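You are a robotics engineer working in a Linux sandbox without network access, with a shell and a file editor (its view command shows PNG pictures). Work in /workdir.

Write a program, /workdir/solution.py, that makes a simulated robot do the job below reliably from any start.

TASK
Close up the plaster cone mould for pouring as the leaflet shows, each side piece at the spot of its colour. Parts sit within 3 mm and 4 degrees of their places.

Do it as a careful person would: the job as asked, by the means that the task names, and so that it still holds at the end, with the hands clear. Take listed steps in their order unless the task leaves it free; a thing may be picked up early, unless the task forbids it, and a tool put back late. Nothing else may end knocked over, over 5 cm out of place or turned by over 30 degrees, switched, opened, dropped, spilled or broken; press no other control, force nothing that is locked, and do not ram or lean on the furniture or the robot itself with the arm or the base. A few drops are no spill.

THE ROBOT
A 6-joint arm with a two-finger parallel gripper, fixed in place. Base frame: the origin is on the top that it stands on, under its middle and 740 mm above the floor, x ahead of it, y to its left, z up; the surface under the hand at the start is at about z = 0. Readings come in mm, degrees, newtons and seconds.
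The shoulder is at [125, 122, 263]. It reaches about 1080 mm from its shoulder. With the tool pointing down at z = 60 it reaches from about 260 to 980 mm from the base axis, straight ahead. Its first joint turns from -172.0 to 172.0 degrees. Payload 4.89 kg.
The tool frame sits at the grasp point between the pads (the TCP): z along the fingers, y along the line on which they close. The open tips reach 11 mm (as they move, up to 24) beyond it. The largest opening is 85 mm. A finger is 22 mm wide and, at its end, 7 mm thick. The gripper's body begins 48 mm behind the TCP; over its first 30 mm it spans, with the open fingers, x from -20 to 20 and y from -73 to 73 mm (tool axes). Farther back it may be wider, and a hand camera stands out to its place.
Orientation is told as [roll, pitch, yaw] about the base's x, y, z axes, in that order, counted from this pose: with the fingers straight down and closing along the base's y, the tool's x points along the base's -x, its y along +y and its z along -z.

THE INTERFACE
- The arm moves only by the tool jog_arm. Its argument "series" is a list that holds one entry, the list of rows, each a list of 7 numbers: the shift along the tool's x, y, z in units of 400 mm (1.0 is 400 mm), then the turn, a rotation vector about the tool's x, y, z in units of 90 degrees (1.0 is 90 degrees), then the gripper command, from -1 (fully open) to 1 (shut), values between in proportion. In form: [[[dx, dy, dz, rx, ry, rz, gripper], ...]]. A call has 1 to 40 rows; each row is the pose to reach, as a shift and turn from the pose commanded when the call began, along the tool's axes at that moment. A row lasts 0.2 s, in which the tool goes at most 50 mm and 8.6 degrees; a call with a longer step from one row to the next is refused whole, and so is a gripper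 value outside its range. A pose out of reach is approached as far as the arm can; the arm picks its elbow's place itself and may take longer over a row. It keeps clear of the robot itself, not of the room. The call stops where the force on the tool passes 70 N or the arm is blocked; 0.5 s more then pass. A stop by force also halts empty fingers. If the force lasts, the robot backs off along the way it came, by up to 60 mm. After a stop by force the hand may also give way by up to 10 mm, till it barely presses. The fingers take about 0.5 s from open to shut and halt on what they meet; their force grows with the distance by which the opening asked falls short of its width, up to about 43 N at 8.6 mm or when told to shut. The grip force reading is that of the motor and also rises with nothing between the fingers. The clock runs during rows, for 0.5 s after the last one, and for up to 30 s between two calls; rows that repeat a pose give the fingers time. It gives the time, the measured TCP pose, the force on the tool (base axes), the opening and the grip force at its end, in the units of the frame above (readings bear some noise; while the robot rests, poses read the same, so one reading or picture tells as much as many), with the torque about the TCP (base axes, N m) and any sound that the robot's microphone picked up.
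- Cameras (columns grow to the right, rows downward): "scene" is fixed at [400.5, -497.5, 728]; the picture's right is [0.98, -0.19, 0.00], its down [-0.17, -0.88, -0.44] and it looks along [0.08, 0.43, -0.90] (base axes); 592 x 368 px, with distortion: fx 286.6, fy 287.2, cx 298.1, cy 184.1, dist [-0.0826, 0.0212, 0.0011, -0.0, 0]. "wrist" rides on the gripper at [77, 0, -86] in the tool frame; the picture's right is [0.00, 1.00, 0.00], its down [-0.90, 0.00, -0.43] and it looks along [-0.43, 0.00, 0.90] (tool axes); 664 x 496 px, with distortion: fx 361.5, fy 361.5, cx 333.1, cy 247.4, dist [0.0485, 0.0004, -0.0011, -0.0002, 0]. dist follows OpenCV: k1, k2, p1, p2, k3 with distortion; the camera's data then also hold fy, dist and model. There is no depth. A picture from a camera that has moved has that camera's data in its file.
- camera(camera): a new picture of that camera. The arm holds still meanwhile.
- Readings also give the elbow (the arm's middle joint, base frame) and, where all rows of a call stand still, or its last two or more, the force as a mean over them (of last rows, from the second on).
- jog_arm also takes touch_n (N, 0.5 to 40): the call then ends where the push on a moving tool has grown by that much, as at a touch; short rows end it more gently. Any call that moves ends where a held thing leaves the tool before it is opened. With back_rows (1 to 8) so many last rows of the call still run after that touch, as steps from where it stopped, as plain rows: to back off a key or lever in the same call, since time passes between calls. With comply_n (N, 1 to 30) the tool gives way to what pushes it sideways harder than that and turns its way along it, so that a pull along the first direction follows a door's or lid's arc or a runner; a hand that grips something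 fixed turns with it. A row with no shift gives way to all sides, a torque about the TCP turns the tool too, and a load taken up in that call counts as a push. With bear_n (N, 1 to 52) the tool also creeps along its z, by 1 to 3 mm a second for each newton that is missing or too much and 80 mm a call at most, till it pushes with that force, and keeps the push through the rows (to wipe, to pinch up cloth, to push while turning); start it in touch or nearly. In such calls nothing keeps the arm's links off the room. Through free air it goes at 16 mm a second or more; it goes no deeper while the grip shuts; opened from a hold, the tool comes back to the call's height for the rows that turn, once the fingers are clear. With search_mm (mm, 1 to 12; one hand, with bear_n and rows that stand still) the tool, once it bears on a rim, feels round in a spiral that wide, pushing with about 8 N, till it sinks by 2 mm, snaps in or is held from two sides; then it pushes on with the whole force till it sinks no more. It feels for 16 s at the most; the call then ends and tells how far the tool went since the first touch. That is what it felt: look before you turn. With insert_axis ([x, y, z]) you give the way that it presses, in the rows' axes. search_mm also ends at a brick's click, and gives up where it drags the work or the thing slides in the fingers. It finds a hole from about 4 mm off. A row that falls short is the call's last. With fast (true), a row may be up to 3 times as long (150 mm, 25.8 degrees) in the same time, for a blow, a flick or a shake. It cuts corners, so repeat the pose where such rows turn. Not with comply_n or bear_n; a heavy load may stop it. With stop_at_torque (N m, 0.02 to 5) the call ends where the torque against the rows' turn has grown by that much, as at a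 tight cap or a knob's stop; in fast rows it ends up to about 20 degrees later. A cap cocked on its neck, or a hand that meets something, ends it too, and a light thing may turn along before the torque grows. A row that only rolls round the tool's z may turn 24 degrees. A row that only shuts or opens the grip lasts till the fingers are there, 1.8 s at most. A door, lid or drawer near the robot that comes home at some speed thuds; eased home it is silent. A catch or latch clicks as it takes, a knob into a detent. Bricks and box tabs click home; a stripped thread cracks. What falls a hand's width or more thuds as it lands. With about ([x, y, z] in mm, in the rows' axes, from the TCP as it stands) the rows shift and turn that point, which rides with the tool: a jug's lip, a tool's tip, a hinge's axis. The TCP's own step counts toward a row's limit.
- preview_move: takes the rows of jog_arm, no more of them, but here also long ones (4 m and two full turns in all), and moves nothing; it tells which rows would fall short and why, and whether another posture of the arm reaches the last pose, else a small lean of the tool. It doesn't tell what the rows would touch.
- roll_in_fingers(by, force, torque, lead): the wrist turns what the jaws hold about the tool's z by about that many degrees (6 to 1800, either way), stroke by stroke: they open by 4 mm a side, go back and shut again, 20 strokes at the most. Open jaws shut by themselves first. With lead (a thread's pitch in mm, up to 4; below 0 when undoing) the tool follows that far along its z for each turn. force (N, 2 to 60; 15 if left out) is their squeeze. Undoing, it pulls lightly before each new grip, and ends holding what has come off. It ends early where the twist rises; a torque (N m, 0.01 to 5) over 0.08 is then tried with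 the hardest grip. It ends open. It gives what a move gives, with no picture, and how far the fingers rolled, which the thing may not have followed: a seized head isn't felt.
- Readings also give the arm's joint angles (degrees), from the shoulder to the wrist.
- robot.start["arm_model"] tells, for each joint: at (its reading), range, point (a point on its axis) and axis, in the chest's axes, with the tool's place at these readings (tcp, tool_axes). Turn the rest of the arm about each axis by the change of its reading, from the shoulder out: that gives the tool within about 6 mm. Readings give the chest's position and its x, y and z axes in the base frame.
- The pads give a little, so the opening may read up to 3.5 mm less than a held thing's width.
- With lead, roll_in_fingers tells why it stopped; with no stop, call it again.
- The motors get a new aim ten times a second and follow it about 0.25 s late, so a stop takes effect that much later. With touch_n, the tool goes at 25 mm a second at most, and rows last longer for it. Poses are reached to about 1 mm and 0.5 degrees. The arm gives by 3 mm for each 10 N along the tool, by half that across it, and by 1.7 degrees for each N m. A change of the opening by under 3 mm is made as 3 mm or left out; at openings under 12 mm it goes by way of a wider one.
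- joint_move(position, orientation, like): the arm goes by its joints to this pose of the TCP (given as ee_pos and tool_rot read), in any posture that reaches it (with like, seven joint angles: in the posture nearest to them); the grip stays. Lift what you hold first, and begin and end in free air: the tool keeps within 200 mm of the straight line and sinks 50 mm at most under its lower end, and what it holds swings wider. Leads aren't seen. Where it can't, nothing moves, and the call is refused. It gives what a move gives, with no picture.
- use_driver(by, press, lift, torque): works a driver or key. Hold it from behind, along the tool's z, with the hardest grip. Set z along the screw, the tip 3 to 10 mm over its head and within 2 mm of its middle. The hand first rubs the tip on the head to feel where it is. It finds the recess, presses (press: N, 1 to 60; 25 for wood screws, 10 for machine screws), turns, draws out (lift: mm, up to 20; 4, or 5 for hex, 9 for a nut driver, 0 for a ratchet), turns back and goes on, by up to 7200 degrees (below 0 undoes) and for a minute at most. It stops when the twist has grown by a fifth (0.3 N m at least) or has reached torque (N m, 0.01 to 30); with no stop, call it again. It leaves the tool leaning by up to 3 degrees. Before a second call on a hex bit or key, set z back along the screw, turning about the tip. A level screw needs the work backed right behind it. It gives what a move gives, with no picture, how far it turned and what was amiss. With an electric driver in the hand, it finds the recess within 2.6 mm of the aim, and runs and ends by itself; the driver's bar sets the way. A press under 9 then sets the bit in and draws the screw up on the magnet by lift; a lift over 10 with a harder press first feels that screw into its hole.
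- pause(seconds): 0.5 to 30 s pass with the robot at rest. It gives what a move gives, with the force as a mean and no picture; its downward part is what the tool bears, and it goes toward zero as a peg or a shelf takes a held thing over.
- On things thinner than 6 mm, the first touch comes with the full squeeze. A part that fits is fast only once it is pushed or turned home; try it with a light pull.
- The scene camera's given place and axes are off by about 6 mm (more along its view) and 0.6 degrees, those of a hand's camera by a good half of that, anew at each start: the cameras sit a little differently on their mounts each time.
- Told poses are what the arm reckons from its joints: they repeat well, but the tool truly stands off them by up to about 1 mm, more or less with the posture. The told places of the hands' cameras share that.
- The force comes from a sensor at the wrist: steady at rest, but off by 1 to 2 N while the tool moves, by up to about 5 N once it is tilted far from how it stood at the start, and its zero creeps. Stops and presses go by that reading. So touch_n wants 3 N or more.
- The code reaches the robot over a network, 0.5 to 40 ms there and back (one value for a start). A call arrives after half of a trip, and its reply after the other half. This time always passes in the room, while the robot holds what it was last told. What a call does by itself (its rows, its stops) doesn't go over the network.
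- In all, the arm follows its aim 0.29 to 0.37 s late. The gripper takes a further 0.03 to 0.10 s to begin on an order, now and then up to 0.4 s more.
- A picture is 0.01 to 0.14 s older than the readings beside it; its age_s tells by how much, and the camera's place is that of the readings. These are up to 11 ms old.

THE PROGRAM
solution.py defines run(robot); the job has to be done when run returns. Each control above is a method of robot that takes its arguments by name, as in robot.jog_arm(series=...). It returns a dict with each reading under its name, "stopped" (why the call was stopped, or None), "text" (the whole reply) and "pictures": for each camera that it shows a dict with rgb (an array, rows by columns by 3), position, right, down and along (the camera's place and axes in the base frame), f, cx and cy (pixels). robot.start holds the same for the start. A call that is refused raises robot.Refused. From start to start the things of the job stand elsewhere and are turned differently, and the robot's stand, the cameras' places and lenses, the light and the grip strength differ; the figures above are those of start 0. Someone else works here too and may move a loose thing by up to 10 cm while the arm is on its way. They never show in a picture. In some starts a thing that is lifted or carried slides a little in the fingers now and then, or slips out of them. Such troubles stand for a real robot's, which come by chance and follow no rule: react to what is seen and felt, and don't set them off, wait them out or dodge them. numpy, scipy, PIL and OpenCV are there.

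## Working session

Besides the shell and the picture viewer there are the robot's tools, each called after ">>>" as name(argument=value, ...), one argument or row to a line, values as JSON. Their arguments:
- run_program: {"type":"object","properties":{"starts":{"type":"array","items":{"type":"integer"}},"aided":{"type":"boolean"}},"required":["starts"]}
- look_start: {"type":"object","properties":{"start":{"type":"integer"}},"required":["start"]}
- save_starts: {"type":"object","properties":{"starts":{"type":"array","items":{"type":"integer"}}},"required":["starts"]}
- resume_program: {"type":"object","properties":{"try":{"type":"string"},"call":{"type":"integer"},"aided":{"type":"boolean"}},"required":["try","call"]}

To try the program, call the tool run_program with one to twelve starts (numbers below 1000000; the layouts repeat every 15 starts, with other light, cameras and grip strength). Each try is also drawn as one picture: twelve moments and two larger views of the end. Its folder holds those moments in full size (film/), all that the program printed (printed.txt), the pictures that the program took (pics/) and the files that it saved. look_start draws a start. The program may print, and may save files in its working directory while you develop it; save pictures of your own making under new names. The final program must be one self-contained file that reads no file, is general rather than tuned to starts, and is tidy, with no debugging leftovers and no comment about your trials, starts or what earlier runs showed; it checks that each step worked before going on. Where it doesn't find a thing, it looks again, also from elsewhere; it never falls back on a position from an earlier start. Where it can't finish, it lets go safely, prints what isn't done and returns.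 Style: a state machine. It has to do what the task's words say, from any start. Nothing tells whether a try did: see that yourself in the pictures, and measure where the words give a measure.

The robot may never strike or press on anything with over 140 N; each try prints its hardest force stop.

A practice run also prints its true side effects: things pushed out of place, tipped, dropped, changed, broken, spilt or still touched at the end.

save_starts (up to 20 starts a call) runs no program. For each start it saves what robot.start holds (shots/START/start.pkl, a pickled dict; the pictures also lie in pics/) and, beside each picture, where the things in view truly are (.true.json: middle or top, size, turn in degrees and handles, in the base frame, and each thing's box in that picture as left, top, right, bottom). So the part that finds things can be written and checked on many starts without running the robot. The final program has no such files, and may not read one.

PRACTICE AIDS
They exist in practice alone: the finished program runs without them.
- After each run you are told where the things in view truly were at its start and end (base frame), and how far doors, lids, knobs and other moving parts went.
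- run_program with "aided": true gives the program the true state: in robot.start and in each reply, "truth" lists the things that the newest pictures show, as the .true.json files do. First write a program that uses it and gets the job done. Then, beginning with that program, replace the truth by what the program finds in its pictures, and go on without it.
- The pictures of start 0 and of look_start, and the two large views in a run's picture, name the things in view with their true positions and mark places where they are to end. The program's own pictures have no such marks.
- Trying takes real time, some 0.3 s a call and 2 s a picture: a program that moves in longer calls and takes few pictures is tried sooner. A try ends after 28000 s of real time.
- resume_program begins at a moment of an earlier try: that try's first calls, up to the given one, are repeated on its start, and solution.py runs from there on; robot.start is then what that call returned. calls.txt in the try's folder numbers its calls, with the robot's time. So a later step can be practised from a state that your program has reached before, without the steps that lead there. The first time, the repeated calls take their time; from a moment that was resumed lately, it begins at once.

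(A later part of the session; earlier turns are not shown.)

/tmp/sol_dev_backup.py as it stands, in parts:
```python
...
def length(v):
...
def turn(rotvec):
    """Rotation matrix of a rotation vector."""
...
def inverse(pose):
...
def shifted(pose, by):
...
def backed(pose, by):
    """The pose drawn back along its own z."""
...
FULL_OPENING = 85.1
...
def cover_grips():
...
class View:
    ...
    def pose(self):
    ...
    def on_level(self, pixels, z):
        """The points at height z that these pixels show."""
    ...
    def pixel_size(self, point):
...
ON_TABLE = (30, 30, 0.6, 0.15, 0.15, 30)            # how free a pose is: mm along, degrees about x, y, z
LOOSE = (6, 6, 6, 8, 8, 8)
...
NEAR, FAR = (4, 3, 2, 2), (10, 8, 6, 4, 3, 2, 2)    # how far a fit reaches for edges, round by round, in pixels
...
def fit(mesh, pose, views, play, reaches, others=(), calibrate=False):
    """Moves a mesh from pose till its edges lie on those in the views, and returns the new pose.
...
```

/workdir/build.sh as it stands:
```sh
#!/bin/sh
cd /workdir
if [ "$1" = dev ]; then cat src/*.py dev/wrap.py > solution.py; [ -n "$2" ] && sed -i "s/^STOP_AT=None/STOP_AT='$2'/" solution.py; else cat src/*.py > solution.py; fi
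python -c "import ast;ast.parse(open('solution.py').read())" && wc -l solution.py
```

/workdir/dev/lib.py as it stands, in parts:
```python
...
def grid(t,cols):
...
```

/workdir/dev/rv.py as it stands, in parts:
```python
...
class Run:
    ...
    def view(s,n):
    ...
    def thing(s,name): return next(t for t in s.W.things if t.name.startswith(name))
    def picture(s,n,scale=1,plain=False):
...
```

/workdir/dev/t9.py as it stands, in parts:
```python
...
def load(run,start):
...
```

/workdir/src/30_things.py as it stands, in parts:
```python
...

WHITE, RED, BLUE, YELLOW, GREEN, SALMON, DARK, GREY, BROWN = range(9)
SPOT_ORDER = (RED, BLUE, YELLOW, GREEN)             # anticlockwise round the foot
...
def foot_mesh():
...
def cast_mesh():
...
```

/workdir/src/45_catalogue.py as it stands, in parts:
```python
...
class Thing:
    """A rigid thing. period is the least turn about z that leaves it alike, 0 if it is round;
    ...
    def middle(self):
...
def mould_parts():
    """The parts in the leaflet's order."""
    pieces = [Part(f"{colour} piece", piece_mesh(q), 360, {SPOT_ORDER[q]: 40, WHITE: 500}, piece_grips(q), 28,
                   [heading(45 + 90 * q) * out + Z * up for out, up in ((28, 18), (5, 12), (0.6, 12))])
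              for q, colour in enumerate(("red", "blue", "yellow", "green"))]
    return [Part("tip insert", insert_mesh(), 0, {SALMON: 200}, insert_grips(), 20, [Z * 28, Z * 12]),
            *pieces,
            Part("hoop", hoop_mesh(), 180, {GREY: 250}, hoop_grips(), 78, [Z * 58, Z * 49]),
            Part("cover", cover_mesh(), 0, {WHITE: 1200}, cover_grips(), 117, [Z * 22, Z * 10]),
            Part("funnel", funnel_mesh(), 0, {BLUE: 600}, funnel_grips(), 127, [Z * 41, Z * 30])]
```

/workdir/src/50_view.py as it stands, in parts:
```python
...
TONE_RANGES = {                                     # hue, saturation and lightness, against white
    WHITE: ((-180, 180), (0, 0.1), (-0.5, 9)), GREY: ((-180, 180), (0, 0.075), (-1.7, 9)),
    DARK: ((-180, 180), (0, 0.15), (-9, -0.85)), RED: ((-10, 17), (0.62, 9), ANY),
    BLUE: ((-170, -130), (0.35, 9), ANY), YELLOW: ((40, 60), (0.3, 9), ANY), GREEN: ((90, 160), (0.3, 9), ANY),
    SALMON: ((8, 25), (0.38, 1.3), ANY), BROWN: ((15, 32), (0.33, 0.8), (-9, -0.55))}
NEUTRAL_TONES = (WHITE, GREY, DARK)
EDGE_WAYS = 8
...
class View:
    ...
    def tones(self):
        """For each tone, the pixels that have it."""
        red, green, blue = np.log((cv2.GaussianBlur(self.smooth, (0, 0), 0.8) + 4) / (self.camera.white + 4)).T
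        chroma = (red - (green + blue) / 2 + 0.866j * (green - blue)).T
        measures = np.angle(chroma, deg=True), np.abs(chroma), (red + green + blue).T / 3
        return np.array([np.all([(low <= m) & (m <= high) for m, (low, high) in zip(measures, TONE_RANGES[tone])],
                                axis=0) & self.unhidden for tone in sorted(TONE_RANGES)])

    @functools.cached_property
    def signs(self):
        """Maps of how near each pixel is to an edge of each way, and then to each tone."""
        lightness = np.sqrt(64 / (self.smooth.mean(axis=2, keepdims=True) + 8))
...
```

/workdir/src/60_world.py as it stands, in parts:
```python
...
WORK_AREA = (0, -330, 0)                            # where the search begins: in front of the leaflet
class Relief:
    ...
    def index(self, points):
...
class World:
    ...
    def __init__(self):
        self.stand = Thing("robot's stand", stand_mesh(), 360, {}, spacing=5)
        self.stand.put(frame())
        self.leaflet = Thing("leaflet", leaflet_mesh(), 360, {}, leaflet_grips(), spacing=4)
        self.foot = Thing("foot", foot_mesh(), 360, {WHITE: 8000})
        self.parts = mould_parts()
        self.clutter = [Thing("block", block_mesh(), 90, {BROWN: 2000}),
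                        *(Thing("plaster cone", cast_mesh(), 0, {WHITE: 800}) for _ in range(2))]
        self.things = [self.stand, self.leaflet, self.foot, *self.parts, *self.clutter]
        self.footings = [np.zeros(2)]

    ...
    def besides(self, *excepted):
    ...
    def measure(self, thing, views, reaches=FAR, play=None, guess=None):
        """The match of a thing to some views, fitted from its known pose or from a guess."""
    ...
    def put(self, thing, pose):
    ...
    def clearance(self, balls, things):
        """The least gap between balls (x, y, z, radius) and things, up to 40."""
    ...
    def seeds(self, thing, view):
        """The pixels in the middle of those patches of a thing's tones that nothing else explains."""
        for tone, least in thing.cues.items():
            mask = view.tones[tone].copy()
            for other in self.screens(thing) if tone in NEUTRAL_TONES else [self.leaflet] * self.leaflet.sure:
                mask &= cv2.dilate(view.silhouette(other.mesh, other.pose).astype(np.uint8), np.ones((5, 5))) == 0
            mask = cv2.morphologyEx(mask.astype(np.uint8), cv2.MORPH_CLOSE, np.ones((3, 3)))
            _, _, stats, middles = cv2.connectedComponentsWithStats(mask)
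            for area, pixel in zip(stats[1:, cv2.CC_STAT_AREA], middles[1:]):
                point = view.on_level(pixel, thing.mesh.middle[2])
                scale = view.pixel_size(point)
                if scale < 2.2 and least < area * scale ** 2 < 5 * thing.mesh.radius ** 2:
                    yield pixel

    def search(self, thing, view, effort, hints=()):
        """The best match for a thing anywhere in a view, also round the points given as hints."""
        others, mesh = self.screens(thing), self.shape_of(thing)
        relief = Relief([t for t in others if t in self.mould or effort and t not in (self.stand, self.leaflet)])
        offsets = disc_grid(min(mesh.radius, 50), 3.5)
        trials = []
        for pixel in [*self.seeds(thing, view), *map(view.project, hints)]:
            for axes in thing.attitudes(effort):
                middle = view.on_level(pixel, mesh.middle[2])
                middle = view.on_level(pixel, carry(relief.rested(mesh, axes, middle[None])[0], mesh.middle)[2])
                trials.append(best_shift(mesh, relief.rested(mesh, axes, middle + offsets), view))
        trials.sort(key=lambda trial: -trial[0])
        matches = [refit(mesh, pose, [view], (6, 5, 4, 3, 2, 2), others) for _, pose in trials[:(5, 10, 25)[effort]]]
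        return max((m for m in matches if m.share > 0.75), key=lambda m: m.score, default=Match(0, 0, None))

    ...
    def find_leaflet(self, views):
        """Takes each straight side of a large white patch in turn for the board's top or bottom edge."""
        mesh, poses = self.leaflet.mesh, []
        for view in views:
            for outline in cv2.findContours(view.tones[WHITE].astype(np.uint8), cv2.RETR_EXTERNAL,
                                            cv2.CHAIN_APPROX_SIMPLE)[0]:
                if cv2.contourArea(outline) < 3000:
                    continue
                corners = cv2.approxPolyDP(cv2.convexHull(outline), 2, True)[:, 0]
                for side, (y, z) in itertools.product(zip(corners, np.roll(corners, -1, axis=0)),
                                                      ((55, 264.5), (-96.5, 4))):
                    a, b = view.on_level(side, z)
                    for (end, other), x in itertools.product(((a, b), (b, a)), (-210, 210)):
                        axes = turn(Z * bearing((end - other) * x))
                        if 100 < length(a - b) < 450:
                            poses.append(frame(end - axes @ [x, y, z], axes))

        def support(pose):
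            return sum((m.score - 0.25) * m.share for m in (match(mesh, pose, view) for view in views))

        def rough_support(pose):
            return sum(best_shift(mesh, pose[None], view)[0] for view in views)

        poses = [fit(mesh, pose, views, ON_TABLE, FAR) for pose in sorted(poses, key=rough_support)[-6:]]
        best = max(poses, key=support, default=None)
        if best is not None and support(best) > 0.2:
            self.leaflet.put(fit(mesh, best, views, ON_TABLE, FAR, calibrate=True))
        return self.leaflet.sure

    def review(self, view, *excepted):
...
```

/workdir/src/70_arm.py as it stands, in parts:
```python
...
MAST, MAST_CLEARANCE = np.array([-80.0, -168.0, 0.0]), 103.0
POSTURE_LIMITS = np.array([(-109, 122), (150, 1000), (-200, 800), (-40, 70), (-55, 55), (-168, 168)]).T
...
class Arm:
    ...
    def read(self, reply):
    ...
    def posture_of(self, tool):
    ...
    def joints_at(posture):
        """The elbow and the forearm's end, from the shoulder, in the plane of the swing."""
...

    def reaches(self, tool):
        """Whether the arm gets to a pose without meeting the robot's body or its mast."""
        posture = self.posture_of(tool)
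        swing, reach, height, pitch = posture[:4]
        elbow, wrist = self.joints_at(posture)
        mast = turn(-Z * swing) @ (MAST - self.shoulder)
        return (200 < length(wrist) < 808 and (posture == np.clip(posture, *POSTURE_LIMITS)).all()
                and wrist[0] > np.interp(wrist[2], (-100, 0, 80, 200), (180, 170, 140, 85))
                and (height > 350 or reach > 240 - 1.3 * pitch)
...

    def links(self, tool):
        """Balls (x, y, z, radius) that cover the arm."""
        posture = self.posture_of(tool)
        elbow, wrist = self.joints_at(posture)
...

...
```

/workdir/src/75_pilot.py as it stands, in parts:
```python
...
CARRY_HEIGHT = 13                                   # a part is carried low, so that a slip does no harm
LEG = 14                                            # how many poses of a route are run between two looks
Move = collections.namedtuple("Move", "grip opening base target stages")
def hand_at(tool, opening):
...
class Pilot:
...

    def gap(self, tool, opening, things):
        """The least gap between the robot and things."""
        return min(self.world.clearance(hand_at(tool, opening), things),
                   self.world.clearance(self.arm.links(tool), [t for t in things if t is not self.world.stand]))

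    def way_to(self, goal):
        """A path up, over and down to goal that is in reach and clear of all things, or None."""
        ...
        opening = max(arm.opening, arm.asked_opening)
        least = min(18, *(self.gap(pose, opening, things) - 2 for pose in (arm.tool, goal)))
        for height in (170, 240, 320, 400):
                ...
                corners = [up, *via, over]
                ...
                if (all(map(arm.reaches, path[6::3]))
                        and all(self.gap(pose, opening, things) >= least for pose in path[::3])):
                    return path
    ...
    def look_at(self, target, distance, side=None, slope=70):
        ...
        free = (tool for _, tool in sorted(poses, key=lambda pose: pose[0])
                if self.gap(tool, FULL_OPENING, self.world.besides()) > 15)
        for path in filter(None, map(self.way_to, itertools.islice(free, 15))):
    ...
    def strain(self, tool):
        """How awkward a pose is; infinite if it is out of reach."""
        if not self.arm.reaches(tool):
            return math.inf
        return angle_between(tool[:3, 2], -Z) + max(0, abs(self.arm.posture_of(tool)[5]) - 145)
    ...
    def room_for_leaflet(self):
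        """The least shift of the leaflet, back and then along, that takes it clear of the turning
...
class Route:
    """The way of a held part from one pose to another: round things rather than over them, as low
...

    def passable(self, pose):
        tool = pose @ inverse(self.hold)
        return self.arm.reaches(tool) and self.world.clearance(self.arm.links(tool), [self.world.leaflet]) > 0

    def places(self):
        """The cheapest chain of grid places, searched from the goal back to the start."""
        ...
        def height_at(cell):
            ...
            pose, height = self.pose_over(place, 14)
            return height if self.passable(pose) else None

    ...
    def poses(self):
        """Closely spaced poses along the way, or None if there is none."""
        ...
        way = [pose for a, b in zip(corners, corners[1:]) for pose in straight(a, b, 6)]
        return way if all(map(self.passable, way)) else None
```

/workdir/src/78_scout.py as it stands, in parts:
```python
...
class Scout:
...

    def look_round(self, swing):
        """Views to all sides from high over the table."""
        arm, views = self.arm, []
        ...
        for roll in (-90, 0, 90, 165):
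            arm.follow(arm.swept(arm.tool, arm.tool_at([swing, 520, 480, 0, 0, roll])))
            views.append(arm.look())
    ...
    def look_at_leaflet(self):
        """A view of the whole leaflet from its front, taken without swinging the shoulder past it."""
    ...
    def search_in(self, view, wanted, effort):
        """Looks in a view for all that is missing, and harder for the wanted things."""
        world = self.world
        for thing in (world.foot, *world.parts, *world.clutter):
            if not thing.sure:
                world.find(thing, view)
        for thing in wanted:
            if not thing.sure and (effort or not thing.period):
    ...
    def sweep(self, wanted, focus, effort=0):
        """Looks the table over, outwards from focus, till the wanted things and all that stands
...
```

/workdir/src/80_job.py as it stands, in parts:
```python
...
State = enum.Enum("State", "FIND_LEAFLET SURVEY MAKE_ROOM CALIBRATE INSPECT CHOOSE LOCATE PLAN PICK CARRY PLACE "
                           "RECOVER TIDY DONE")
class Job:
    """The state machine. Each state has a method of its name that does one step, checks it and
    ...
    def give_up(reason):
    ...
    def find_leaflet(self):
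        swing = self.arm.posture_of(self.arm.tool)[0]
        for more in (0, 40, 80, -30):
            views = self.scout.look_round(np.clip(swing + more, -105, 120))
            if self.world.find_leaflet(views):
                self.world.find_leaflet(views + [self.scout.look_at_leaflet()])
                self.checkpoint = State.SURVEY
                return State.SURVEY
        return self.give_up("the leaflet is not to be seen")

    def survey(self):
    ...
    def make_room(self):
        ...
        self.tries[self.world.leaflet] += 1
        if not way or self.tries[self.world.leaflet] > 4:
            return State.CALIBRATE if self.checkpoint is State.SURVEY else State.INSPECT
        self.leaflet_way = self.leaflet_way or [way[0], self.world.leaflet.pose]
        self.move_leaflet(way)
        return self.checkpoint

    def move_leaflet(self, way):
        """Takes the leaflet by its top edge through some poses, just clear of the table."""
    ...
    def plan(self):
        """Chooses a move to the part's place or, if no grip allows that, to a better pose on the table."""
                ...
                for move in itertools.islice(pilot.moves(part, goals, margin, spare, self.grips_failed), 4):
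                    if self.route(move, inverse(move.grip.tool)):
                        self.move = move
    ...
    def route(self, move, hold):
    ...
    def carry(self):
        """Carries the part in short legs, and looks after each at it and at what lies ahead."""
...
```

```bash
cd /workdir && python - <<'E'
def sub(f,a,b):
    s=open(f).read(); assert s.count(a)==1,(f,a,s.count(a))
    open(f,'w').write(s.replace(a,b))
sub('src/30_things.py','DARK, GREY, BROWN = range(9)','DARK, GREY, BROWN, PALE = range(10)')
sub('src/50_view.py','''BROWN: ((15, 32), (0.33, 0.8), (-9, -0.55))}
NEUTRAL_TONES = (WHITE, GREY, DARK)''','''BROWN: ((15, 32), (0.33, 0.8), (-9, -0.55)),
    PALE: ((-180, 180), (0, 0.27), (-0.85, 9))}     # and lighter than what is round it
NEUTRAL_TONES = (WHITE, GREY, DARK, PALE)''')
sub('src/50_view.py','''        measures = np.angle(chroma, deg=True), np.abs(chroma), (red + green + blue).T / 3
        return np.array([np.all([(low <= m) & (m <= high) for m, (low, high) in zip(measures, TONE_RANGES[tone])],
                                axis=0) & self.unhidden for tone in sorted(TONE_RANGES)])''','''        measures = np.angle(chroma, deg=True), np.abs(chroma), (red + green + blue).T / 3
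        masks = np.array([np.all([(low <= m) & (m <= high) for m, (low, high) in zip(measures, TONE_RANGES[tone])],
                                 axis=0) & self.unhidden for tone in sorted(TONE_RANGES)])
        grey = self.smooth.mean(axis=2)
        grey[~self.unhidden] = np.median(grey[self.unhidden])
        masks[PALE] &= grey > 1.25 * cv2.medianBlur(grey.astype(np.uint8), 141)
        return masks''')
sub('src/60_world.py','''        self.foot = Thing("foot", foot_mesh(), 360, {WHITE: 8000})''','''        self.foot = Thing("foot", foot_mesh(), 360, {WHITE: 8000, PALE: 5000})''')
sub('src/60_world.py','''cast_mesh(), 0, {WHITE: 800})''','''cast_mesh(), 0, {WHITE: 800, PALE: 800})''')
sub('src/45_catalogue.py','''0, {WHITE: 1200}, cover_grips()''','''0, {WHITE: 1200, PALE: 1200}, cover_grips()''')
sub('src/60_world.py','''        trials = []
        for pixel in [*self.seeds(thing, view), *map(view.project, hints)]:
            for axes''','''        pixels, trials = [], []
        for pixel in (*self.seeds(thing, view), *map(view.project, hints)):
            if any(length(pixel - other) < 8 for other in pixels):
                continue
            pixels.append(pixel)
            for axes''')
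E
cd dev; (python t24.py foot,cover,plaster 0 > /tmp/a0 &  python t24.py foot,cover,plaster 1 > /tmp/a1; wait); cat /tmp/a0 /tmp/a1; python - <<'E'
from rv import *
ims=[]
for run,n in (('021_start122',14),('021_start129',20),('021_start126',15)):
    r=Run(run); v=r.view(n); ims.append(r.picture(n,1,True)); 
    m=np.zeros_like(ims[-1]); m[v.tones[PALE]]=(120,120,120); m[v.tones[WHITE]]=255; m[v.tones[YELLOW]]=(0,255,255); m[v.tones[SALMON]]=(90,90,255); ims.append(m)
cv2.imwrite('img/z.png',cv2.resize(grid(ims[::2]+ims[1::2],3),None,fx=.8,fy=.8,interpolation=cv2.INTER_AREA))
E
```

```text
foot [12, 12, 0] 1.88
cover [15, 15, 0] 0.56
plaster cone [13, 13, 0] 0.18
cover [16, 16, 0] 0.45
foot [17, 17, 0] 2.03
plaster cone [11, 11, 0] 0.16
```

View /workdir/dev/img/z.png

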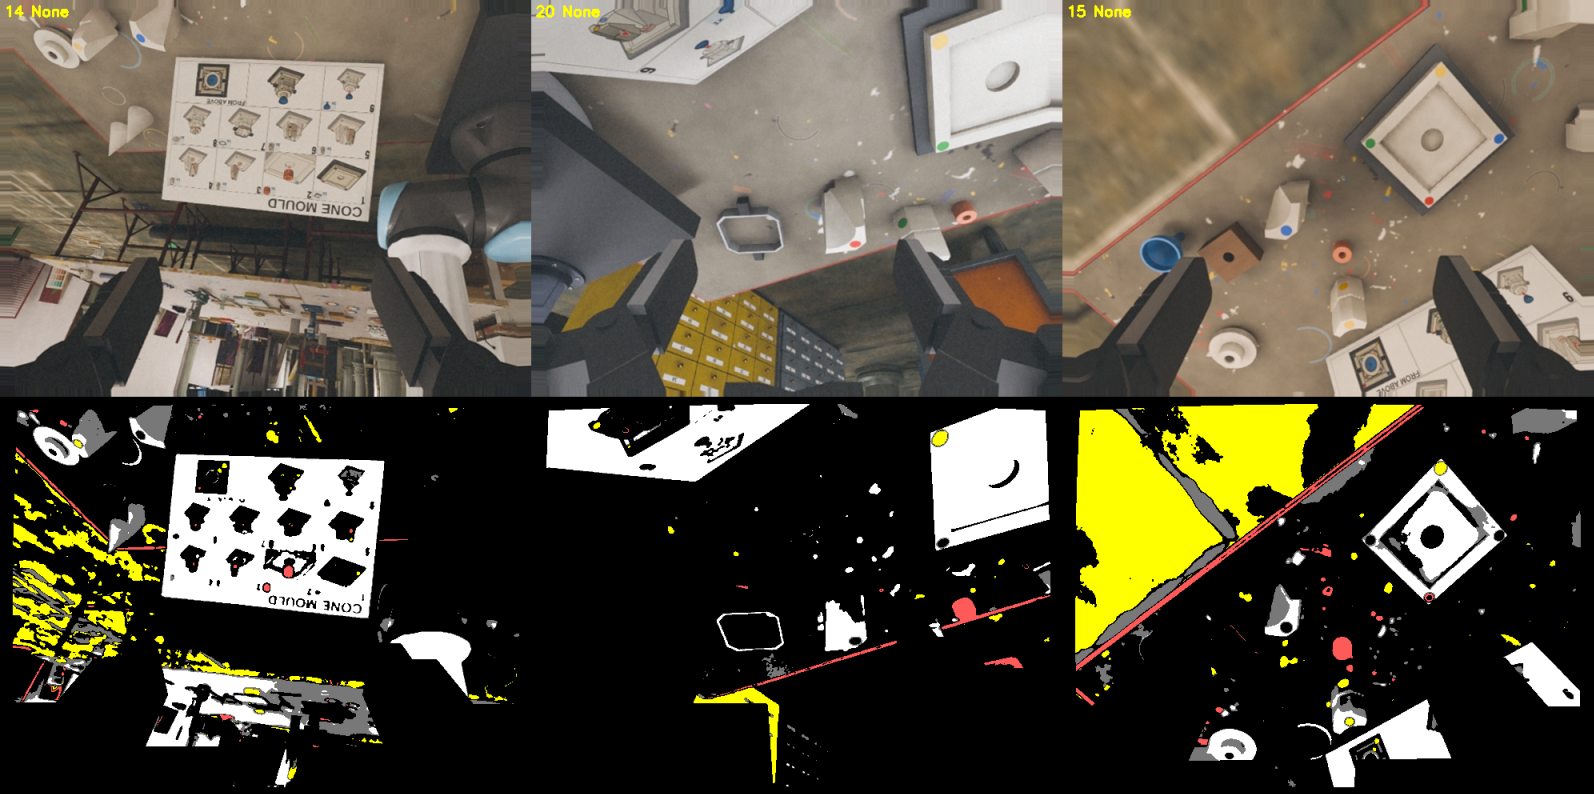

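```bash
cd /workdir && python - <<'E'
def sub(f,a,b):
    s=open(f).read(); assert s.count(a)==1,(f,a,s.count(a))
    open(f,'w').write(s.replace(a,b))
sub('src/60_world.py','''            mask = cv2.morphologyEx(mask.astype(np.uint8), cv2.MORPH_CLOSE, np.ones((3, 3)))
            _, _, stats, middles = cv2.connectedComponentsWithStats(mask)
            for area, pixel in zip(stats[1:, cv2.CC_STAT_AREA], middles[1:]):
                point = view.on_level(pixel, thing.mesh.middle[2])
                scale = view.pixel_size(point)
                if scale < 2.2 and least < area * scale ** 2 < 5 * thing.mesh.radius ** 2:
                    yield pixel
''','''            closed = cv2.morphologyEx(mask.astype(np.uint8), cv2.MORPH_CLOSE, np.ones((3, 3)))
            for patches in (closed, cv2.morphologyEx(closed, cv2.MORPH_OPEN, np.ones((6, 6)))):
                _, _, stats, middles = cv2.connectedComponentsWithStats(patches)
                for area, pixel in zip(stats[1:, cv2.CC_STAT_AREA], middles[1:]):
                    scale = view.pixel_size(view.on_level(pixel, thing.mesh.middle[2]))
                    if scale < 2.2 and least < area * scale ** 2 < 5 * thing.mesh.radius ** 2:
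                        yield pixel
''')
sub('src/78_scout.py','''    def look_round(self, swing):
        """Views to all sides from high over the table."""''','''    def look_round(self, swing, tilt):
        """Views to all sides from high over the table, with the hand tilted sideways."""''')
sub('src/78_scout.py','[swing, 520, 480, 0, 0, roll]','[swing, 520, 480, 0, tilt, roll]')
sub('src/80_job.py','''        swing = self.arm.posture_of(self.arm.tool)[0]
        for more in (0, 40, 80, -30):
            views = self.scout.look_round(np.clip(swing + more, -105, 120))
            if self.world.find_leaflet(views):
                self.world.find_leaflet(views + [self.scout.look_at_leaflet()])
                self.checkpoint = State.SURVEY
                return State.SURVEY
        return self.give_up("the leaflet is not to be seen")
''','''        """Looks round for the leaflet, and then straight at it till that bears its pose out."""
        world, leaflet = self.world, self.world.leaflet
        swing = self.arm.posture_of(self.arm.tool)[0]
        for more, tilt in ((0, 20), (0, 40), (0, -20), (40, 0), (80, 0), (-30, 0)):
            views = self.scout.look_round(np.clip(swing + more, -105, 115), tilt)
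            if world.find_leaflet(views):
                for _ in range(3):
                    before = leaflet.middle
                    views.append(self.scout.look_at_leaflet())
                    if world.find_leaflet(views) and length(leaflet.middle - before) < 30:
                        world.footings += [carry(leaflet.pose, (x, -60, 0))[:2] for x in (-200, 200)]
                        self.checkpoint = State.SURVEY
                        return State.SURVEY
        return self.give_up("the leaflet is not to be seen")
''')
sub('src/80_job.py','''        world = self.world
        world.footings += [carry(world.leaflet.pose, (x, -60, 0))[:2] for x in (-200, 200)]
        self.scout.sweep([world.foot, *world.parts], carry(world.leaflet.pose, WORK_AREA))
        return State.MAKE_ROOM
''','''        """Looks over the table round the leaflet and, once the arm has room, for all the parts."""
        world, focus = self.world, carry(self.world.leaflet.pose, WORK_AREA)
        self.scout.sweep([], focus)
        if self.tries[world.leaflet] < 3 and self.pilot.room_for_leaflet():
            return State.MAKE_ROOM
        self.scout.sweep([world.foot, *world.parts], focus)
        return State.CALIBRATE
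''')
sub('src/80_job.py','''        if not way or self.tries[self.world.leaflet] > 4:
            return State.CALIBRATE if self.checkpoint is State.SURVEY else State.INSPECT
        self.leaflet_way = self.leaflet_way or [way[0], self.world.leaflet.pose]
        self.move_leaflet(way)
        return self.checkpoint
''','''        if way and self.tries[self.world.leaflet] < 6:
            self.leaflet_way = self.leaflet_way or [way[0], self.world.leaflet.pose]
            self.move_leaflet(way)
        return self.checkpoint
''')
sub('src/60_world.py','''        if best is not None and support(best) > 0.2:
            self.leaflet.put(fit(mesh, best, views, ON_TABLE, FAR, calibrate=True))
        return self.leaflet.sure
''','''        if best is None or support(best) < 0.2:
            return False
        self.leaflet.put(fit(mesh, best, views, ON_TABLE, FAR, calibrate=True))
        return True
''')
sub('src/60_world.py','''        mesh, poses = self.leaflet.mesh, []
''','''        mesh, poses = self.leaflet.mesh, [self.leaflet.pose] * self.leaflet.sure
''')
E
./build.sh dev
```

```text
1940 solution.py
```

>>> run_program(
  starts=[3,13,128,131],
  aided=true,
)

```text
start 3: the program ran to its end; ended at 553 s after 433 calls; force stops 0; side effects: none; picture: runs/022_start3/film.png
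truly, at the start (base frame, mm): mould foot middle [284.0, 296.0, 18.0], turned -84.0 degrees; mould tip insert middle [416.0, 544.0, 12.0], turned 46.0 degrees; red spotted mould piece middle [319.0, 124.0, 48.0], turned -137.0 degrees; blue spotted mould piece middle [310.0, 505.0, 48.0], turned -27.0 degrees; yellow spotted mould piece middle [194.0, 570.0, 48.0], turned -92.0 degrees; green spotted mould piece middle [450.0, 242.0, 48.0], turned 16.0 degrees; mould hoop middle [256.0, -19.0, 9.0], turned 155.0 degrees; mould cover middle [255.0, 760.0, 18.0], turned -51.0 degrees; pouring funnel middle [440.0, 462.0, 31.0], turned -173.0 degrees; leaflet middle [-20.0, 434.0, 133.0], turned 96.0 degrees; drilled block middle [385.0, 670.0, 16.0], turned 90.0 degrees
truly, at the end (base frame, mm): mould foot middle [284.0, 296.0, 18.0], turned -84.0 degrees; red spotted mould piece middle [306.0, 276.0, 76.0], turned -84.0 degrees; blue spotted mould piece middle [302.0, 324.0, 76.0], turned -85.0 degrees; green spotted mould piece middle [261.0, 271.0, 76.0], turned -84.0 degrees; mould hoop middle [285.0, 297.0, 87.0], turned -85.0 degrees; mould cover middle [284.0, 296.0, 135.0], turned -93.0 degrees; pouring funnel middle [284.0, 295.0, 158.0], turned -176.0 degrees
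carry: there is no way for the green piece
pick: the funnel is not where it was
The mould is closed.

start 13: the program ran to its end; ended at 524 s after 387 calls; force stops 0; side effects: none; picture: runs/022_start13/film.png
truly, at the start (base frame, mm): mould foot middle [271.0, 472.0, 18.0], turned 101.0 degrees; mould tip insert middle [427.0, 518.0, 12.0], turned 20.0 degrees; red spotted mould piece middle [232.0, 265.0, 48.0], turned 177.0 degrees; blue spotted mould piece middle [307.0, 664.0, 48.0], turned 36.0 degrees; yellow spotted mould piece middle [226.0, 637.0, 48.0], turned -83.0 degrees; green spotted mould piece middle [336.0, 244.0, 48.0], turned 33.0 degrees; mould hoop middle [357.0, 45.0, 9.0], turned 71.0 degrees; mould cover middle [185.0, 800.0, 18.0], turned -99.0 degrees; pouring funnel middle [442.0, 702.0, 17.0], turned -178.0 degrees
truly, at the end (base frame, mm): mould foot middle [271.0, 472.0, 18.0], turned 101.0 degrees; red spotted mould piece middle [248.0, 491.0, 76.0], turned 101.0 degrees; blue spotted mould piece middle [256.0, 443.0, 76.0], turned 101.0 degrees; yellow spotted mould piece middle [301.0, 452.0, 76.0], turned 101.0 degrees; green spotted mould piece middle [292.0, 500.0, 76.0], turned 101.0 degrees; mould hoop middle [271.0, 473.0, 87.0], turned 101.0 degrees; mould cover middle [271.0, 473.0, 135.0], turned -118.0 degrees; pouring funnel middle [271.0, 473.0, 158.0], turned -159.0 degrees; leaflet middle [-4.0, 454.0, 133.0], turned 107.0 degrees
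The mould is closed.

start 128: the program ran to its end; ended at 538 s after 351 calls; force stops 0; side effects: none; picture: runs/022_start128/film.png
truly, at the start (base frame, mm): mould foot middle [428.0, -369.0, 18.0], turned -4.0 degrees; mould tip insert middle [282.0, -430.0, 12.0], turned 127.0 degrees; red spotted mould piece middle [202.0, -233.0, 48.0], turned -156.0 degrees; blue spotted mould piece middle [591.0, -384.0, 48.0], turned -70.0 degrees; yellow spotted mould piece middle [536.0, -200.0, 48.0], turned 36.0 degrees; green spotted mould piece middle [207.0, -471.0, 48.0], turned 58.0 degrees; mould hoop middle [67.0, -419.0, 9.0], turned 93.0 degrees; mould cover middle [743.0, -301.0, 18.0], turned 66.0 degrees; pouring funnel middle [752.0, -512.0, 31.0], turned 58.0 degrees; leaflet middle [467.0, -34.0, 133.0], turned -6.0 degrees; plaster cone cast middle [820.0, -10.0, 49.0], turned 0.0 degrees
truly, at the end (base frame, mm): mould foot middle [428.0, -369.0, 18.0], turned -4.0 degrees; red spotted mould piece middle [453.0, -351.0, 76.0], turned -4.0 degrees; blue spotted mould piece middle [404.0, -347.0, 76.0], turned -5.0 degrees; yellow spotted mould piece middle [400.0, -393.0, 76.0], turned -4.0 degrees; green spotted mould piece middle [449.0, -397.0, 76.0], turned -4.0 degrees; mould hoop middle [67.0, -419.0, 9.0], turned 93.0 degrees; mould cover middle [743.0, -301.0, 18.0], turned 66.0 degrees; pouring funnel middle [752.0, -512.0, 31.0], turned 58.0 degrees; leaflet middle [468.0, -33.0, 133.0], turned -5.0 degrees
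pick: there is no clear way
pick: there is no clear way
pick: there is no clear way
pick: there is no clear way
pick: there is no clear way
pick: there is no clear way
pick: there is no clear way
pick: there is no clear way
pick: there is no clear way
pick: there is no clear way
pick: there is no clear way
pick: there is no clear way
Giving up: the hoop does not get into its place.
Not done: hoop, cover, funnel not in place.

start 131: the program ran to its end; ended at 533 s after 410 calls; force stops 0; side effects: none; picture: runs/022_start131/film.png
truly, at the start (base frame, mm): mould foot middle [437.0, -337.0, 18.0], turned -173.0 degrees; mould tip insert middle [740.0, -204.0, 12.0], turned 72.0 degrees; red spotted mould piece middle [397.0, -161.0, 48.0], turned 114.0 degrees; blue spotted mould piece middle [525.0, -171.0, 48.0], turned -144.0 degrees; yellow spotted mould piece middle [726.0, -79.0, 48.0], turned 145.0 degrees; green spotted mould piece middle [226.0, -226.0, 48.0], turned -84.0 degrees; mould hoop middle [150.0, -379.0, 9.0], turned -49.0 degrees; mould cover middle [858.0, -205.0, 18.0], turned 141.0 degrees; pouring funnel middle [633.0, -345.0, 31.0], turned -108.0 degrees; leaflet middle [450.0, 15.0, 133.0], turned -7.0 degrees; drilled block middle [770.0, -385.0, 16.0], turned 0.0 degrees
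truly, at the end (base frame, mm): mould foot middle [437.0, -337.0, 18.0], turned -173.0 degrees; red spotted mould piece middle [416.0, -360.0, 76.0], turned -173.0 degrees; blue spotted mould piece middle [465.0, -355.0, 76.0], turned -173.0 degrees; yellow spotted mould piece middle [459.0, -308.0, 76.0], turned -173.0 degrees; green spotted mould piece middle [411.0, -314.0, 76.0], turned -173.0 degrees; mould hoop middle [437.0, -338.0, 87.0], turned 7.0 degrees; mould cover middle [436.0, -338.0, 135.0], turned 106.0 degrees; pouring funnel middle [437.0, -338.0, 158.0], turned -115.0 degrees; leaflet middle [449.0, 16.0, 133.0], turned -7.0 degrees
pick: the yellow piece is not where it was
The mould is closed.
```

```bash
cd /workdir; grep -n -m1 -B14 -A3 "no clear way" runs/022_start128/log.txt | cut -c1-230; grep -E "slid|leaflet" runs/022_start128/log.txt | cut -c1-200; echo; grep -m1 -B12 -A22 "no way for" runs/022_start3/log.txt | cut -c1-220; for d in runs/022_*; do tail -1 $d/log.txt; done
```

```text
217-[265   337s]    look_at [ 428.2 -368.7   76.1] (280,) [-50. 488. 205.   2.  -7.  70.]
218-[267   341s]    look_at [ 428.2 -368.7   76.1] (280,) [-71. 470. 204.   0.   7. -91.]
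219-[267   341s]    measure foot n2 0.84 sh 1.00 moved [ 0.7 -0.2  0.6]  true [428.0, -369.0, 18.0] -4.0 0
220-[267   341s]    measure green piece n2 0.88 sh 0.80 moved [0.3 1.  0.2] off [ 0.6 -0.1 -0.4] [-0.2  0.  -0. ]  true [449.0, -397.0, 76.0] -4.0 0
221-[267   341s]    measure yellow piece n2 0.90 sh 0.97 moved [-0.1  0.1 -0.1] off [-0.6 -0.1 -0.3] [-0.1  0.2  0.1]  true [400.0, -393.0, 76.0] -4.0 0
222-[267   341s]    measure blue piece n2 0.89 sh 0.77 moved [-0.   0.  -0.1] off [-0.8  0.4 -0.4] [ 0.4  0.3 -0.1]  true [404.0, -347.0, 76.0] -5.0 0
223-[267   341s]    measure red piece n2 0.87 sh 0.96 moved [-0.2  0.1 -0.1] off [ 0.5  0.8 -0.2] [0.2 0.  0.2]  true [453.0, -351.0, 76.0] -4.0 0
224-[267   341s]    measure tip insert n2 0.00 sh 0.00 moved [ 0.2 -0.2  0. ] off [0. 0. 0.] [-0.   0.  15.4]  true [428.0, -369.0, 32.0] 132.0 0
225-[267   341s] CHOOSE green piece cpu 48
226-[267   341s] LOCATE hoop cpu 48
227-[267   341s]    look_at [  67.9 -420.4    8. ] (340,) NONE
228-[267   341s] PLAN hoop cpu 49
229-[267   341s]    move foot hoop [  67.9 -420.4    8. ] yaw 93.2 tilt 0.1 true [67.0, -419.0, 9.0] 93.0 0 pick [-105.  467.    6.   -0.    0.  -18.] put [-54. 557.  85.   0.   0. -50.] open 34 cost 0
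230-[267   341s] PICK hoop cpu 50
231:[267   341s]   HALT in pick : there is no clear way
232-[267   341s] RECOVER hoop cpu 50
233-[269   346s] INSPECT hoop cpu 50
234-[271   351s]    look_at [ 428.7 -369.1   76.7] (280,) [-50. 486. 205.   2.  -7.  70.]
[  9    13s]    leaflet True leaflet [468.  -33.1 132.5] yaw -5.6 tilt 0.2
[ 13    25s]    leaflet True leaflet [467.7 -33.2 133. ] yaw -5.6 tilt 0.2 true [467.0, -34.0, 133.0] -6.0 0
[ 42    95s]    measure leaflet n1 0.66 sh 0.93 moved [ 1.4  0.3 -0.1]  true [489.0, -35.0, 133.0] -5.0 0
[ 42    95s]    slid leaflet [489.5 -35.1 132.4] yaw -5.5 tilt 0.1 true [489.0, -35.0, 133.0] -5.0 0 goal [488.  -35.6   0.6]
[350   537s]    measure leaflet n1 0.66 sh 0.93 moved [ 1.5  2.1 -0.1]  true [468.0, -33.0, 133.0] -5.0 0
[350   537s]    slid leaflet [469.5 -31.7 132.4] yaw -5.1 tilt 0.1 true [468.0, -33.0, 133.0] -5.0 0 goal [468.1 -33.6   0.5]

[188   253s]    measure tip insert n2 0.00 sh 0.00 moved [ 0.1  0.7 -0. ] off [0. 0. 0.] [ 0.   0.  75.1]  true [284.0, 295.0, 32.0] 40.0 0
[188   253s] CHOOSE yellow piece cpu 40
[188   253s] LOCATE green piece cpu 40
[190   257s]    look_at [449.7 243.   47.6] (340,) [ 14. 417. 250.  -5.  -2. -26.]
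[190   257s]    review: green piece [449.9 242.1  47.6] yaw 15.6 tilt 0.0 true [450.0, 242.0, 48.0] 16.0 0 True
[190   257s] PLAN green piece cpu 40
[190   257s]    move foot green piece [449.9 242.1  47.6] yaw 15.6 tilt 0.0 true [450.0, 242.0, 48.0] 16.0 0 pick [ 19. 494.  58.  -9.  -8. -41.] put [ 20. 308.  86.  -6.  10.  58.] open 54 cost 0
[190   257s] PICK green piece cpu 41
[192   259s]    measure green piece n1 0.85 sh 1.00 moved [0.4 0.4 0.1]  true [450.0, 242.0, 48.0] 16.0 0
[194   260s]    measure green piece n1 0.77 sh 1.00 moved [-0.  -0.1 -0.4]  true [450.0, 242.0, 48.0] 16.0 0
[198   265s]    watch 0.81 sh 0.84 w 36.0 hold [-0.8  0.8  0.7] [0.2 0.4 2.8] low -0.4 at [450.3 243.   47.5]  true [450.0, 243.0, 48.0] 13.0 1 Fz 5.2
[198   265s] CARRY green piece cpu 41
[198   265s]   HALT in carry : there is no way for the green piece
[198   265s] RECOVER green piece cpu 42
[200   268s]    stop: stopped in row 4: the force on the tool changed by as much as was aske [457.6 246.2  85.3] [-0.8  0.4  0.9]
[200   268s]    let go, off [ 47.3 133.7 -27.8] [ 0.1 -0.1 97.2]
[202   271s] INSPECT green piece cpu 42
[204   274s]    look_at [284.4 296.3  76.8] (280,) [ 46. 332. 212.   3.  -7.  66.]
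[206   279s]    look_at [284.4 296.3  76.8] (280,) [  16.  319.  211.   -2.    7. -105.]
[206   279s]    measure foot n2 0.79 sh 1.00 moved [ 0.1 -0.2  0.2]  true [284.0, 296.0, 18.0] -84.0 0
[206   279s]    measure yellow piece n2 0.79 sh 1.00 moved [ 0. -0.  0.] off [ 0.4  0.1 -0. ] [ 0.  -0.1 -0.1]  true [256.0, 319.0, 76.0] -84.0 0
[206   279s]    measure blue piece n2 0.77 sh 0.78 moved [-0.  -0.1  0. ] off [-0.3  0.2 -0.2] [ 0.1  0.  -1.2]  true [302.0, 324.0, 76.0] -85.0 0
[206   279s]    measure red piece n2 0.83 sh 0.96 moved [-0.  0. -0.] off [ 0.6 -0.3 -0. ] [-0.1 -0.3  0.6]  true [306.0, 275.0, 76.0] -83.0 0
[206   279s]    measure tip insert n2 0.00 sh 0.00 moved [ 0.1  0.7 -0. ] off [0. 0. 0.] [ 0.   0.  75.1]  true [284.0, 295.0, 32.0] 40.0 0
[206   279s]    review: green piece [449.8 243.7  47.5] yaw 13.6 tilt 0.1 true [450.0, 243.0, 48.0] 14.0 0 True
[206   279s] CHOOSE green piece cpu 42
[206   279s] LOCATE green piece cpu 42
[208   282s]    look_at [449.8 243.7  47.5] (340,) [ 14. 416. 250.  -5.  -2. -26.]
[208   282s] PLAN green piece cpu 42
[208   282s]    move foot green piece [449.8 243.7  47.5] yaw 13.6 tilt 0.1 true [450.0, 243.0, 48.0] 14.0 0 pick [ 17. 470.  62.  -5.  -4. -41.] put [ 24. 306.  91.  -3.   6.  63.] open 54 cost 0
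[208   282s] PICK green piece cpu 43
[210   284s]    measure green piece n1 0.83 sh 1.00 moved [ 0.3 -0.3  0.2]  true [450.0, 243.0, 48.0] 14.0 0
[212   285s]    measure green piece n1 0.77 sh 1.00 moved [-0.1 -0.  -0.2]  true [450.0, 243.0, 48.0] 14.0 0
[217   291s]    watch 0.76 sh 0.81 w 35.5 hold [-1.1  0.7  1.2] [0.2 0.6 0.9] low -0.2 at [450.1 244.   47.5]  true [450.0, 244.0, 48.0] 13.0 0 Fz 2.6
[217   291s] CARRY green piece cpu 43
[351   538s] END cpu 76
[387   524s] END cpu 77
[410   532s] END cpu 68
[433   552s] END cpu 80
```

```bash
cd /workdir/dev; cat >> rv.py <<'E'
E
cat > jb.py <<'E'
from rv import *
class _R: pass
def job_at(run,n):
    r=Run(run); n=min(r.shots,key=lambda k:abs(k-n)); s=int(r.dir.split('start')[-1])
    rb=_R(); rb.start=pickle.load(open(f'/workdir/shots/{s%15}/start.pkl','rb'))
    J=Job(rb); r.W=J.world; v=r.view(n); W=r.world(n); J.arm.camera=r.cam; J.arm.tool=v.tool; x=r.shots[n]; J.arm.opening=x['w']; J.hold=x['hold']
    if x['part']: J.part=r.thing(x['part'])
    W0=[p for p,_,_ in r.shots[min(k for k in r.shots if r.shots[k]['part'])]['poses']] if x['part'] else [t.pose for t in W.things]
    W.footings+=[carry(p,t.mesh.middle)[:2] for t,p in zip(W.things,W0) if p is not None]+[carry(W.leaflet.pose,(x,-60,0))[:2] for x in (-200,200)]
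    return r,J,v
E
cat > t25.py <<'E'
from jb import *
r,J,v=job_at('022_start3',190); J.plan(); m=J.move; W=J.world
print(J.arm.posture_of(J.part.pose@m.grip.tool))
r2,J2,v2=job_at('022_start3',198); seen=J2.world.measure(J2.part,[v2],FAR,LOOSE); hold=inverse(v2.tool)@seen.pose; J.part.put(seen.pose)
goal=m.base.pose@shifted(m.target,m.stages[0]); R=Route(J.pilot,J.part,hold,m.grip.width,goal)
ch=R.places(); print(ch if ch is None else len(ch))
R.passable0=R.passable
def p(pose):
    ok=R.passable0(pose)
    if not ok: print(J.arm.posture_of(pose@inverse(hold)).round(),J.arm.reaches(pose@inverse(hold)))
    return ok
R.places=lambda:ch; R.passable=p; R.poses()
E
python t25.py | head
```

```text
[ 19.5 494.6  58.1  -9.1  -7.9 -40.5]
20
[  8. 257. 108.  -8.   9.  42.] False
```

```bash
cd /workdir && python - <<'E'
def sub(f,a,b):
    s=open(f).read(); assert s.count(a)==1,(f,a,s.count(a))
    open(f,'w').write(s.replace(a,b))
s=open('src/70_arm.py').read()
a=s.index('    def reaches('); b=s.index('    def links(')
s=s[:a]+'''    def leeway(self, tool):
        """By about how many mm a pose is within the arm's reach and clear of the robot's body and mast."""
        posture = self.posture_of(tool)
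        swing, reach, height, pitch = posture[:4]
        elbow, wrist = self.joints_at(posture)
        mast = turn(-Z * swing) @ (MAST - self.shoulder)
        return min(length(wrist) - 200, 808 - length(wrist),
                   2 * (np.diff([POSTURE_LIMITS[0], posture, POSTURE_LIMITS[1]], axis=0)).min(),
                   wrist[0] - np.interp(wrist[2], (-100, 0, 80, 200), (180, 170, 140, 85)),
                   max(height - 350, reach - 240 + 1.3 * pitch),
                   max(mast[0], math.hypot(max(elbow[0] - mast[0], 0), min(mast[1], 0)) - MAST_CLEARANCE))

    def reaches(self, tool):
        return self.leeway(tool) > 0

'''+s[b:]
s=s.replace('"""Balls (x, y, z, radius) that cover the arm."""','"""Balls (x, y, z, radius) that cover the arm; the first is the shoulder\'s housing."""')
open('src/70_arm.py','w').write(s)
sub('src/75_pilot.py','''    def gap(self, tool, opening, things):
        """The least gap between the robot and things."""
        return min(self.world.clearance(hand_at(tool, opening), things),
                   self.world.clearance(self.arm.links(tool), [t for t in things if t is not self.world.stand]))
''','''    def gaps(self, tool, opening, things):
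        """The least gaps between things and the hand, the arm, and the shoulder's housing."""
        links, loose = self.arm.links(tool), [t for t in things if t is not self.world.stand]
        return np.array([self.world.clearance(hand_at(tool, opening), things),
                         self.world.clearance(links[1:], loose), self.world.clearance(links[:1], loose)])

    def gap(self, tool, opening, things):
        return self.gaps(tool, opening, things).min()
''')
sub('src/75_pilot.py','''        least = min(18, *(self.gap(pose, opening, things) - 2 for pose in (arm.tool, goal)))''','''        least = np.min([SAFE_GAPS, *(self.gaps(pose, opening, things) - 2 for pose in (arm.tool, goal))], axis=0)''')
sub('src/75_pilot.py','''all(self.gap(pose, opening, things) >= least for pose in path[::3])):''','''all((self.gaps(pose, opening, things) >= least).all() for pose in path[::3])):''')
sub('src/75_pilot.py','''if self.gap(tool, FULL_OPENING, self.world.besides()) > 15)''','''if (self.gaps(tool, FULL_OPENING, self.world.besides()) >= SAFE_GAPS).all())''')
sub('src/75_pilot.py','''LEG = 14 ''','''SAFE_GAPS = (16, 16, 4)                             # for the hand, the arm and the shoulder's housing
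LEG = 14 ''')
sub('src/75_pilot.py','''    def passable(self, pose):
        tool = pose @ inverse(self.hold)
        return self.arm.reaches(tool) and self.world.clearance(self.arm.links(tool), [self.world.leaflet]) > 0''','''    def passable(self, pose, margin):
        tool = pose @ inverse(self.hold)
        return self.arm.leeway(tool) > margin and self.world.clearance(self.arm.links(tool), [self.world.leaflet]) > margin''')
sub('src/75_pilot.py','height if self.passable(pose) else None','height if self.passable(pose, 2) else None')
sub('src/75_pilot.py','way if all(map(self.passable, way)) else None','way if all(self.passable(pose, -5) for pose in way) else None')
sub('src/75_pilot.py','''        if not self.arm.reaches(tool):
            return math.inf''','''        if self.arm.leeway(tool) < 3:
            return math.inf''')
sub('src/80_job.py','''                    if self.route(move, inverse(move.grip.tool)):''','''                    if pilot.way_to(backed(part.pose @ move.grip.tool, 100)) and self.route(move, inverse(move.grip.tool)):''')
E
cd dev; python t19.py 108 113 111 117 | cut -c1-170; cd ..; ./build.sh dev
```

```text
===== 108 3 leaflet shift [0. 0.] 0.4s ['plaster cone']
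tip insert    foot [417. 544.] open 18 cost 0 pick [ 45. 637.  13.   0.   0.  81.] put [ 0. -0. 86.] n 72 L 337 h mean 26 max 49  1.5s 0.2s
red piece     foot [320. 124.] open 18 cost 0 pick [ -4. 309.  58. -12.  -0.  -2.] put [-11.  -5. -21.] n 59 L 169 h mean 31 max 49  0.2s 0.1s
blue piece    foot [311. 504.] open 18 cost 0 pick [ 50. 555.  63.   0.  -0.  32.] put [ 0. -0. 73.] n 65 L 199 h mean 28 max 49  0.3s 0.1s
yellow piece  foot [195. 570.] open 18 cost 0 pick [ 64. 572.  64.   0.  -0.  21.] put [ -0.  -0. -13.] n 60 L 278 h mean 24 max 49  0.4s 0.1s
green piece   foot [451. 242.] open 18 cost 0 pick [ 17. 469.  62.  -4.  -4. -43.] put [-3.  5. 64.] n 110 L 355 h mean 36 max 105  0.4s 0.1s
hoop          foot [257. -20.] open 18 cost 0 pick [-37. 311.  -5. -18.  -4. -12.] put [-13. -13. -46.] n 135 L 425 h mean 69 max 136  0.4s 0.3s
cover         foot [256. 760.] open 18 cost 0 pick [ 66. 773.  21.  -0.  -0. -78.] put [  0.  -0. -79.] n 122 L 578 h mean 52 max 139  1.4s 0.3s
funnel        robot [441. 462.] open 18 cost 0 pick [ 38. 583.  44.  -0.  -0. -14.] put [  0.   0. -15.] n 37 L 165 h mean 13 max 13  8.8s 0.1s
funnel        robot [287. 484.] open 18 cost 0 pick [ 50. 517.  44.   0.   0. 120.] put [  0.   0. 125.] n 19 L 75 h mean 12 max 13  8.5s 0.1s
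funnel        robot [287. 550.] open 18 cost 0 pick [  55.  580.   44.    0.    0. -130.] put [   0.    0. -133.] n 19 L 80 h mean 12 max 13  8.9s 0.1s
===== 113 8 leaflet shift [20. -0.] 0.4s ['plaster cone']
tip insert    foot [ 283. -431.] open 18 cost 0 pick [-79. 466.  14.  -0.   0. 124.] put [  0.  -0. 125.] n 47 L 218 h mean 34 max 50  1.4s 0.1s
red piece     foot [ 202. -234.] open 18 cost 0 pick [-87. 304.  59. -12.  -1. 115.] put [  6. -10.  -1.] n 138 L 363 h mean 21 max 49  0.3s 0.2s
blue piece    foot [ 591. -385.] open 18 cost 0 pick [-47. 645.  64.   0.  -0. -22.] put [   0.   -0. -101.] n 84 L 370 h mean 31 max 49  0.5s 0.2s
yellow piece  foot [ 537. -201.] open 18 cost 0 pick [-38. 500.  64.   0.  -0. -29.] put [  0.  -0. -15.] n 111 L 515 h mean 19 max 50  0.7s 0.2s
green piece   foot [ 207. -473.] open 18 cost 0 pick [-88. 474.  64.   0.   0. -11.] put [ 0. -0. 80.] n 72 L 345 h mean 29 max 50  0.3s 0.2s
hoop          foot [  67. -420.] open 18 cost 0 pick [-105.  467.    7.   -0.   -0.  -18.] put [  0.  -0. -50.] n 99 L 474 h mean 66 max 137  0.4s 0.2s
cover         foot [ 744. -302.] open 18 cost 0 pick [-34. 735.  22.   0.  -0. 140.] put [  0.  -0. 140.] n 92 L 447 h mean 65 max 139  1.4s 0.2s
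funnel        foot [ 753. -514.] open 18 cost 0 pick [-45. 852.  45.   0.  -0. 123.] put [  0.  -0. 125.] n 106 L 487 h mean 67 max 168  1.1s 0.2s
===== 111 6 leaflet shift [0. 0.] 0.3s ['plaster cone']
tip insert    foot [641. 172.] open 18 cost 0 pick [  4. 591.  14.  -0.   0.  23.] put [ 0.  0. 29.] n 65 L 267 h mean 31 max 49  1.5s 0.1s
red piece     robot [343. -90.] open 18 cost 10 pick [-47. 300.  37. -10.   2.  10.] put [-10.   1.   4.] n 16 L 58 h mean 12 max 13  0.3s 0.1s
red piece     foot [ 387. -112.] open 18 cost 0 pick [ -43.  311.   64.    0.    0. -138.] put [  0.  -0. -27.] n 82 L 266 h mean 24 max 49  0.3s 0.1s
blue piece    foot [734.  96.] open 18 cost 0 pick [ -3. 666.  64.  -0.   0. -50.] put [   0.    0. -123.] n 110 L 505 h mean 19 max 49  0.4s 0.2s
yellow piece  foot [616. 247.] open 18 cost 0 pick [ 11. 594.  64.   0.  -0. -20.] put [  0.   0. -35.] n 94 L 418 h mean 29 max 49  0.5s 0.2s
green piece   foot [ 465. -191.] open 18 cost 0 pick [ -42.  431.   64.    0.   -0. -109.] put [   0.    0. -119.] n 165 L 677 h mean 18 max 49  0.5s 0.3s
hoop          foot [ 297. -266.] open 18 cost 0 pick [-59. 351.   7.   0.  -0. -89.] put [  0.  -0. -69.] n 149 L 645 h mean 52 max 136  0.5s 0.2s
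cover         foot [803. 412.] open 18 cost 0 pick [ 20. 839.  22.   0.  -0. -61.] put [  0.   0. -61.] n 188 L 737 h mean 43 max 139  1.5s 0.3s
funnel        foot [906. 196.] open 18 cost 0 pick [   4.  858.   44.    0.   -0. -133.] put [   0.    0. -136.] n 158 L 676 h mean 44 max 168  1.4s 0.4s
===== 117 12 leaflet shift [30. 40.] 0.3s ['plaster cone']
tip insert    foot [ 446. -241.] open 18 cost 0 pick [-49. 435.  13.  -0.  -0. 134.] put [  0.  -0. 141.] n 41 L 186 h mean 38 max 49  1.5s 0.1s
red piece     foot [ 323. -205.] open 18 cost 0 pick [-62. 296.  64.  -0.   0.  96.] put [  0.  -0. -13.] n 98 L 262 h mean 25 max 50  0.4s 0.1s
blue piece    foot [ 682. -332.] open 18 cost 0 pick [-39. 688.  64.  -0.  -0. -70.] put [ 0. -0. 81.] n 125 L 259 h mean 26 max 49  0.3s 0.1s
yellow piece  foot [ 734. -105.] open 18 cost 0 pick [-20. 671.  64.  -0.  -0.  50.] put [ 0. -0. -5.] n 92 L 345 h mean 24 max 49  0.5s 0.2s
green piece   foot [ 279. -380.] open 18 cost 0 pick [-78. 422.  64.  -0.  -0. -67.] put [ 0. -0. 80.] n 90 L 226 h mean 28 max 49  0.4s 0.1s
hoop          foot [ 106. -310.] open 18 cost 0 pick [-94. 324.   7.   0.  -0. -74.] put [  0.  -0. -49.] n 142 L 665 h mean 45 max 136  0.4s 0.3s
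cover         foot [ 912. -380.] open 18 cost 0 pick [-35. 804.  -8.  27.   9. -18.] put [ 27.   6. -11.] n 149 L 727 h mean 43 max 139  0.9s 0.4s
funnel        foot [ 707. -455.] open 18 cost 0 pick [-45. 779.  44.  -0.   0.  -0.] put [ 0. -0.  6.] n 74 L 372 h mean 79 max 168  1.4s 0.2s
1949 solution.py
```

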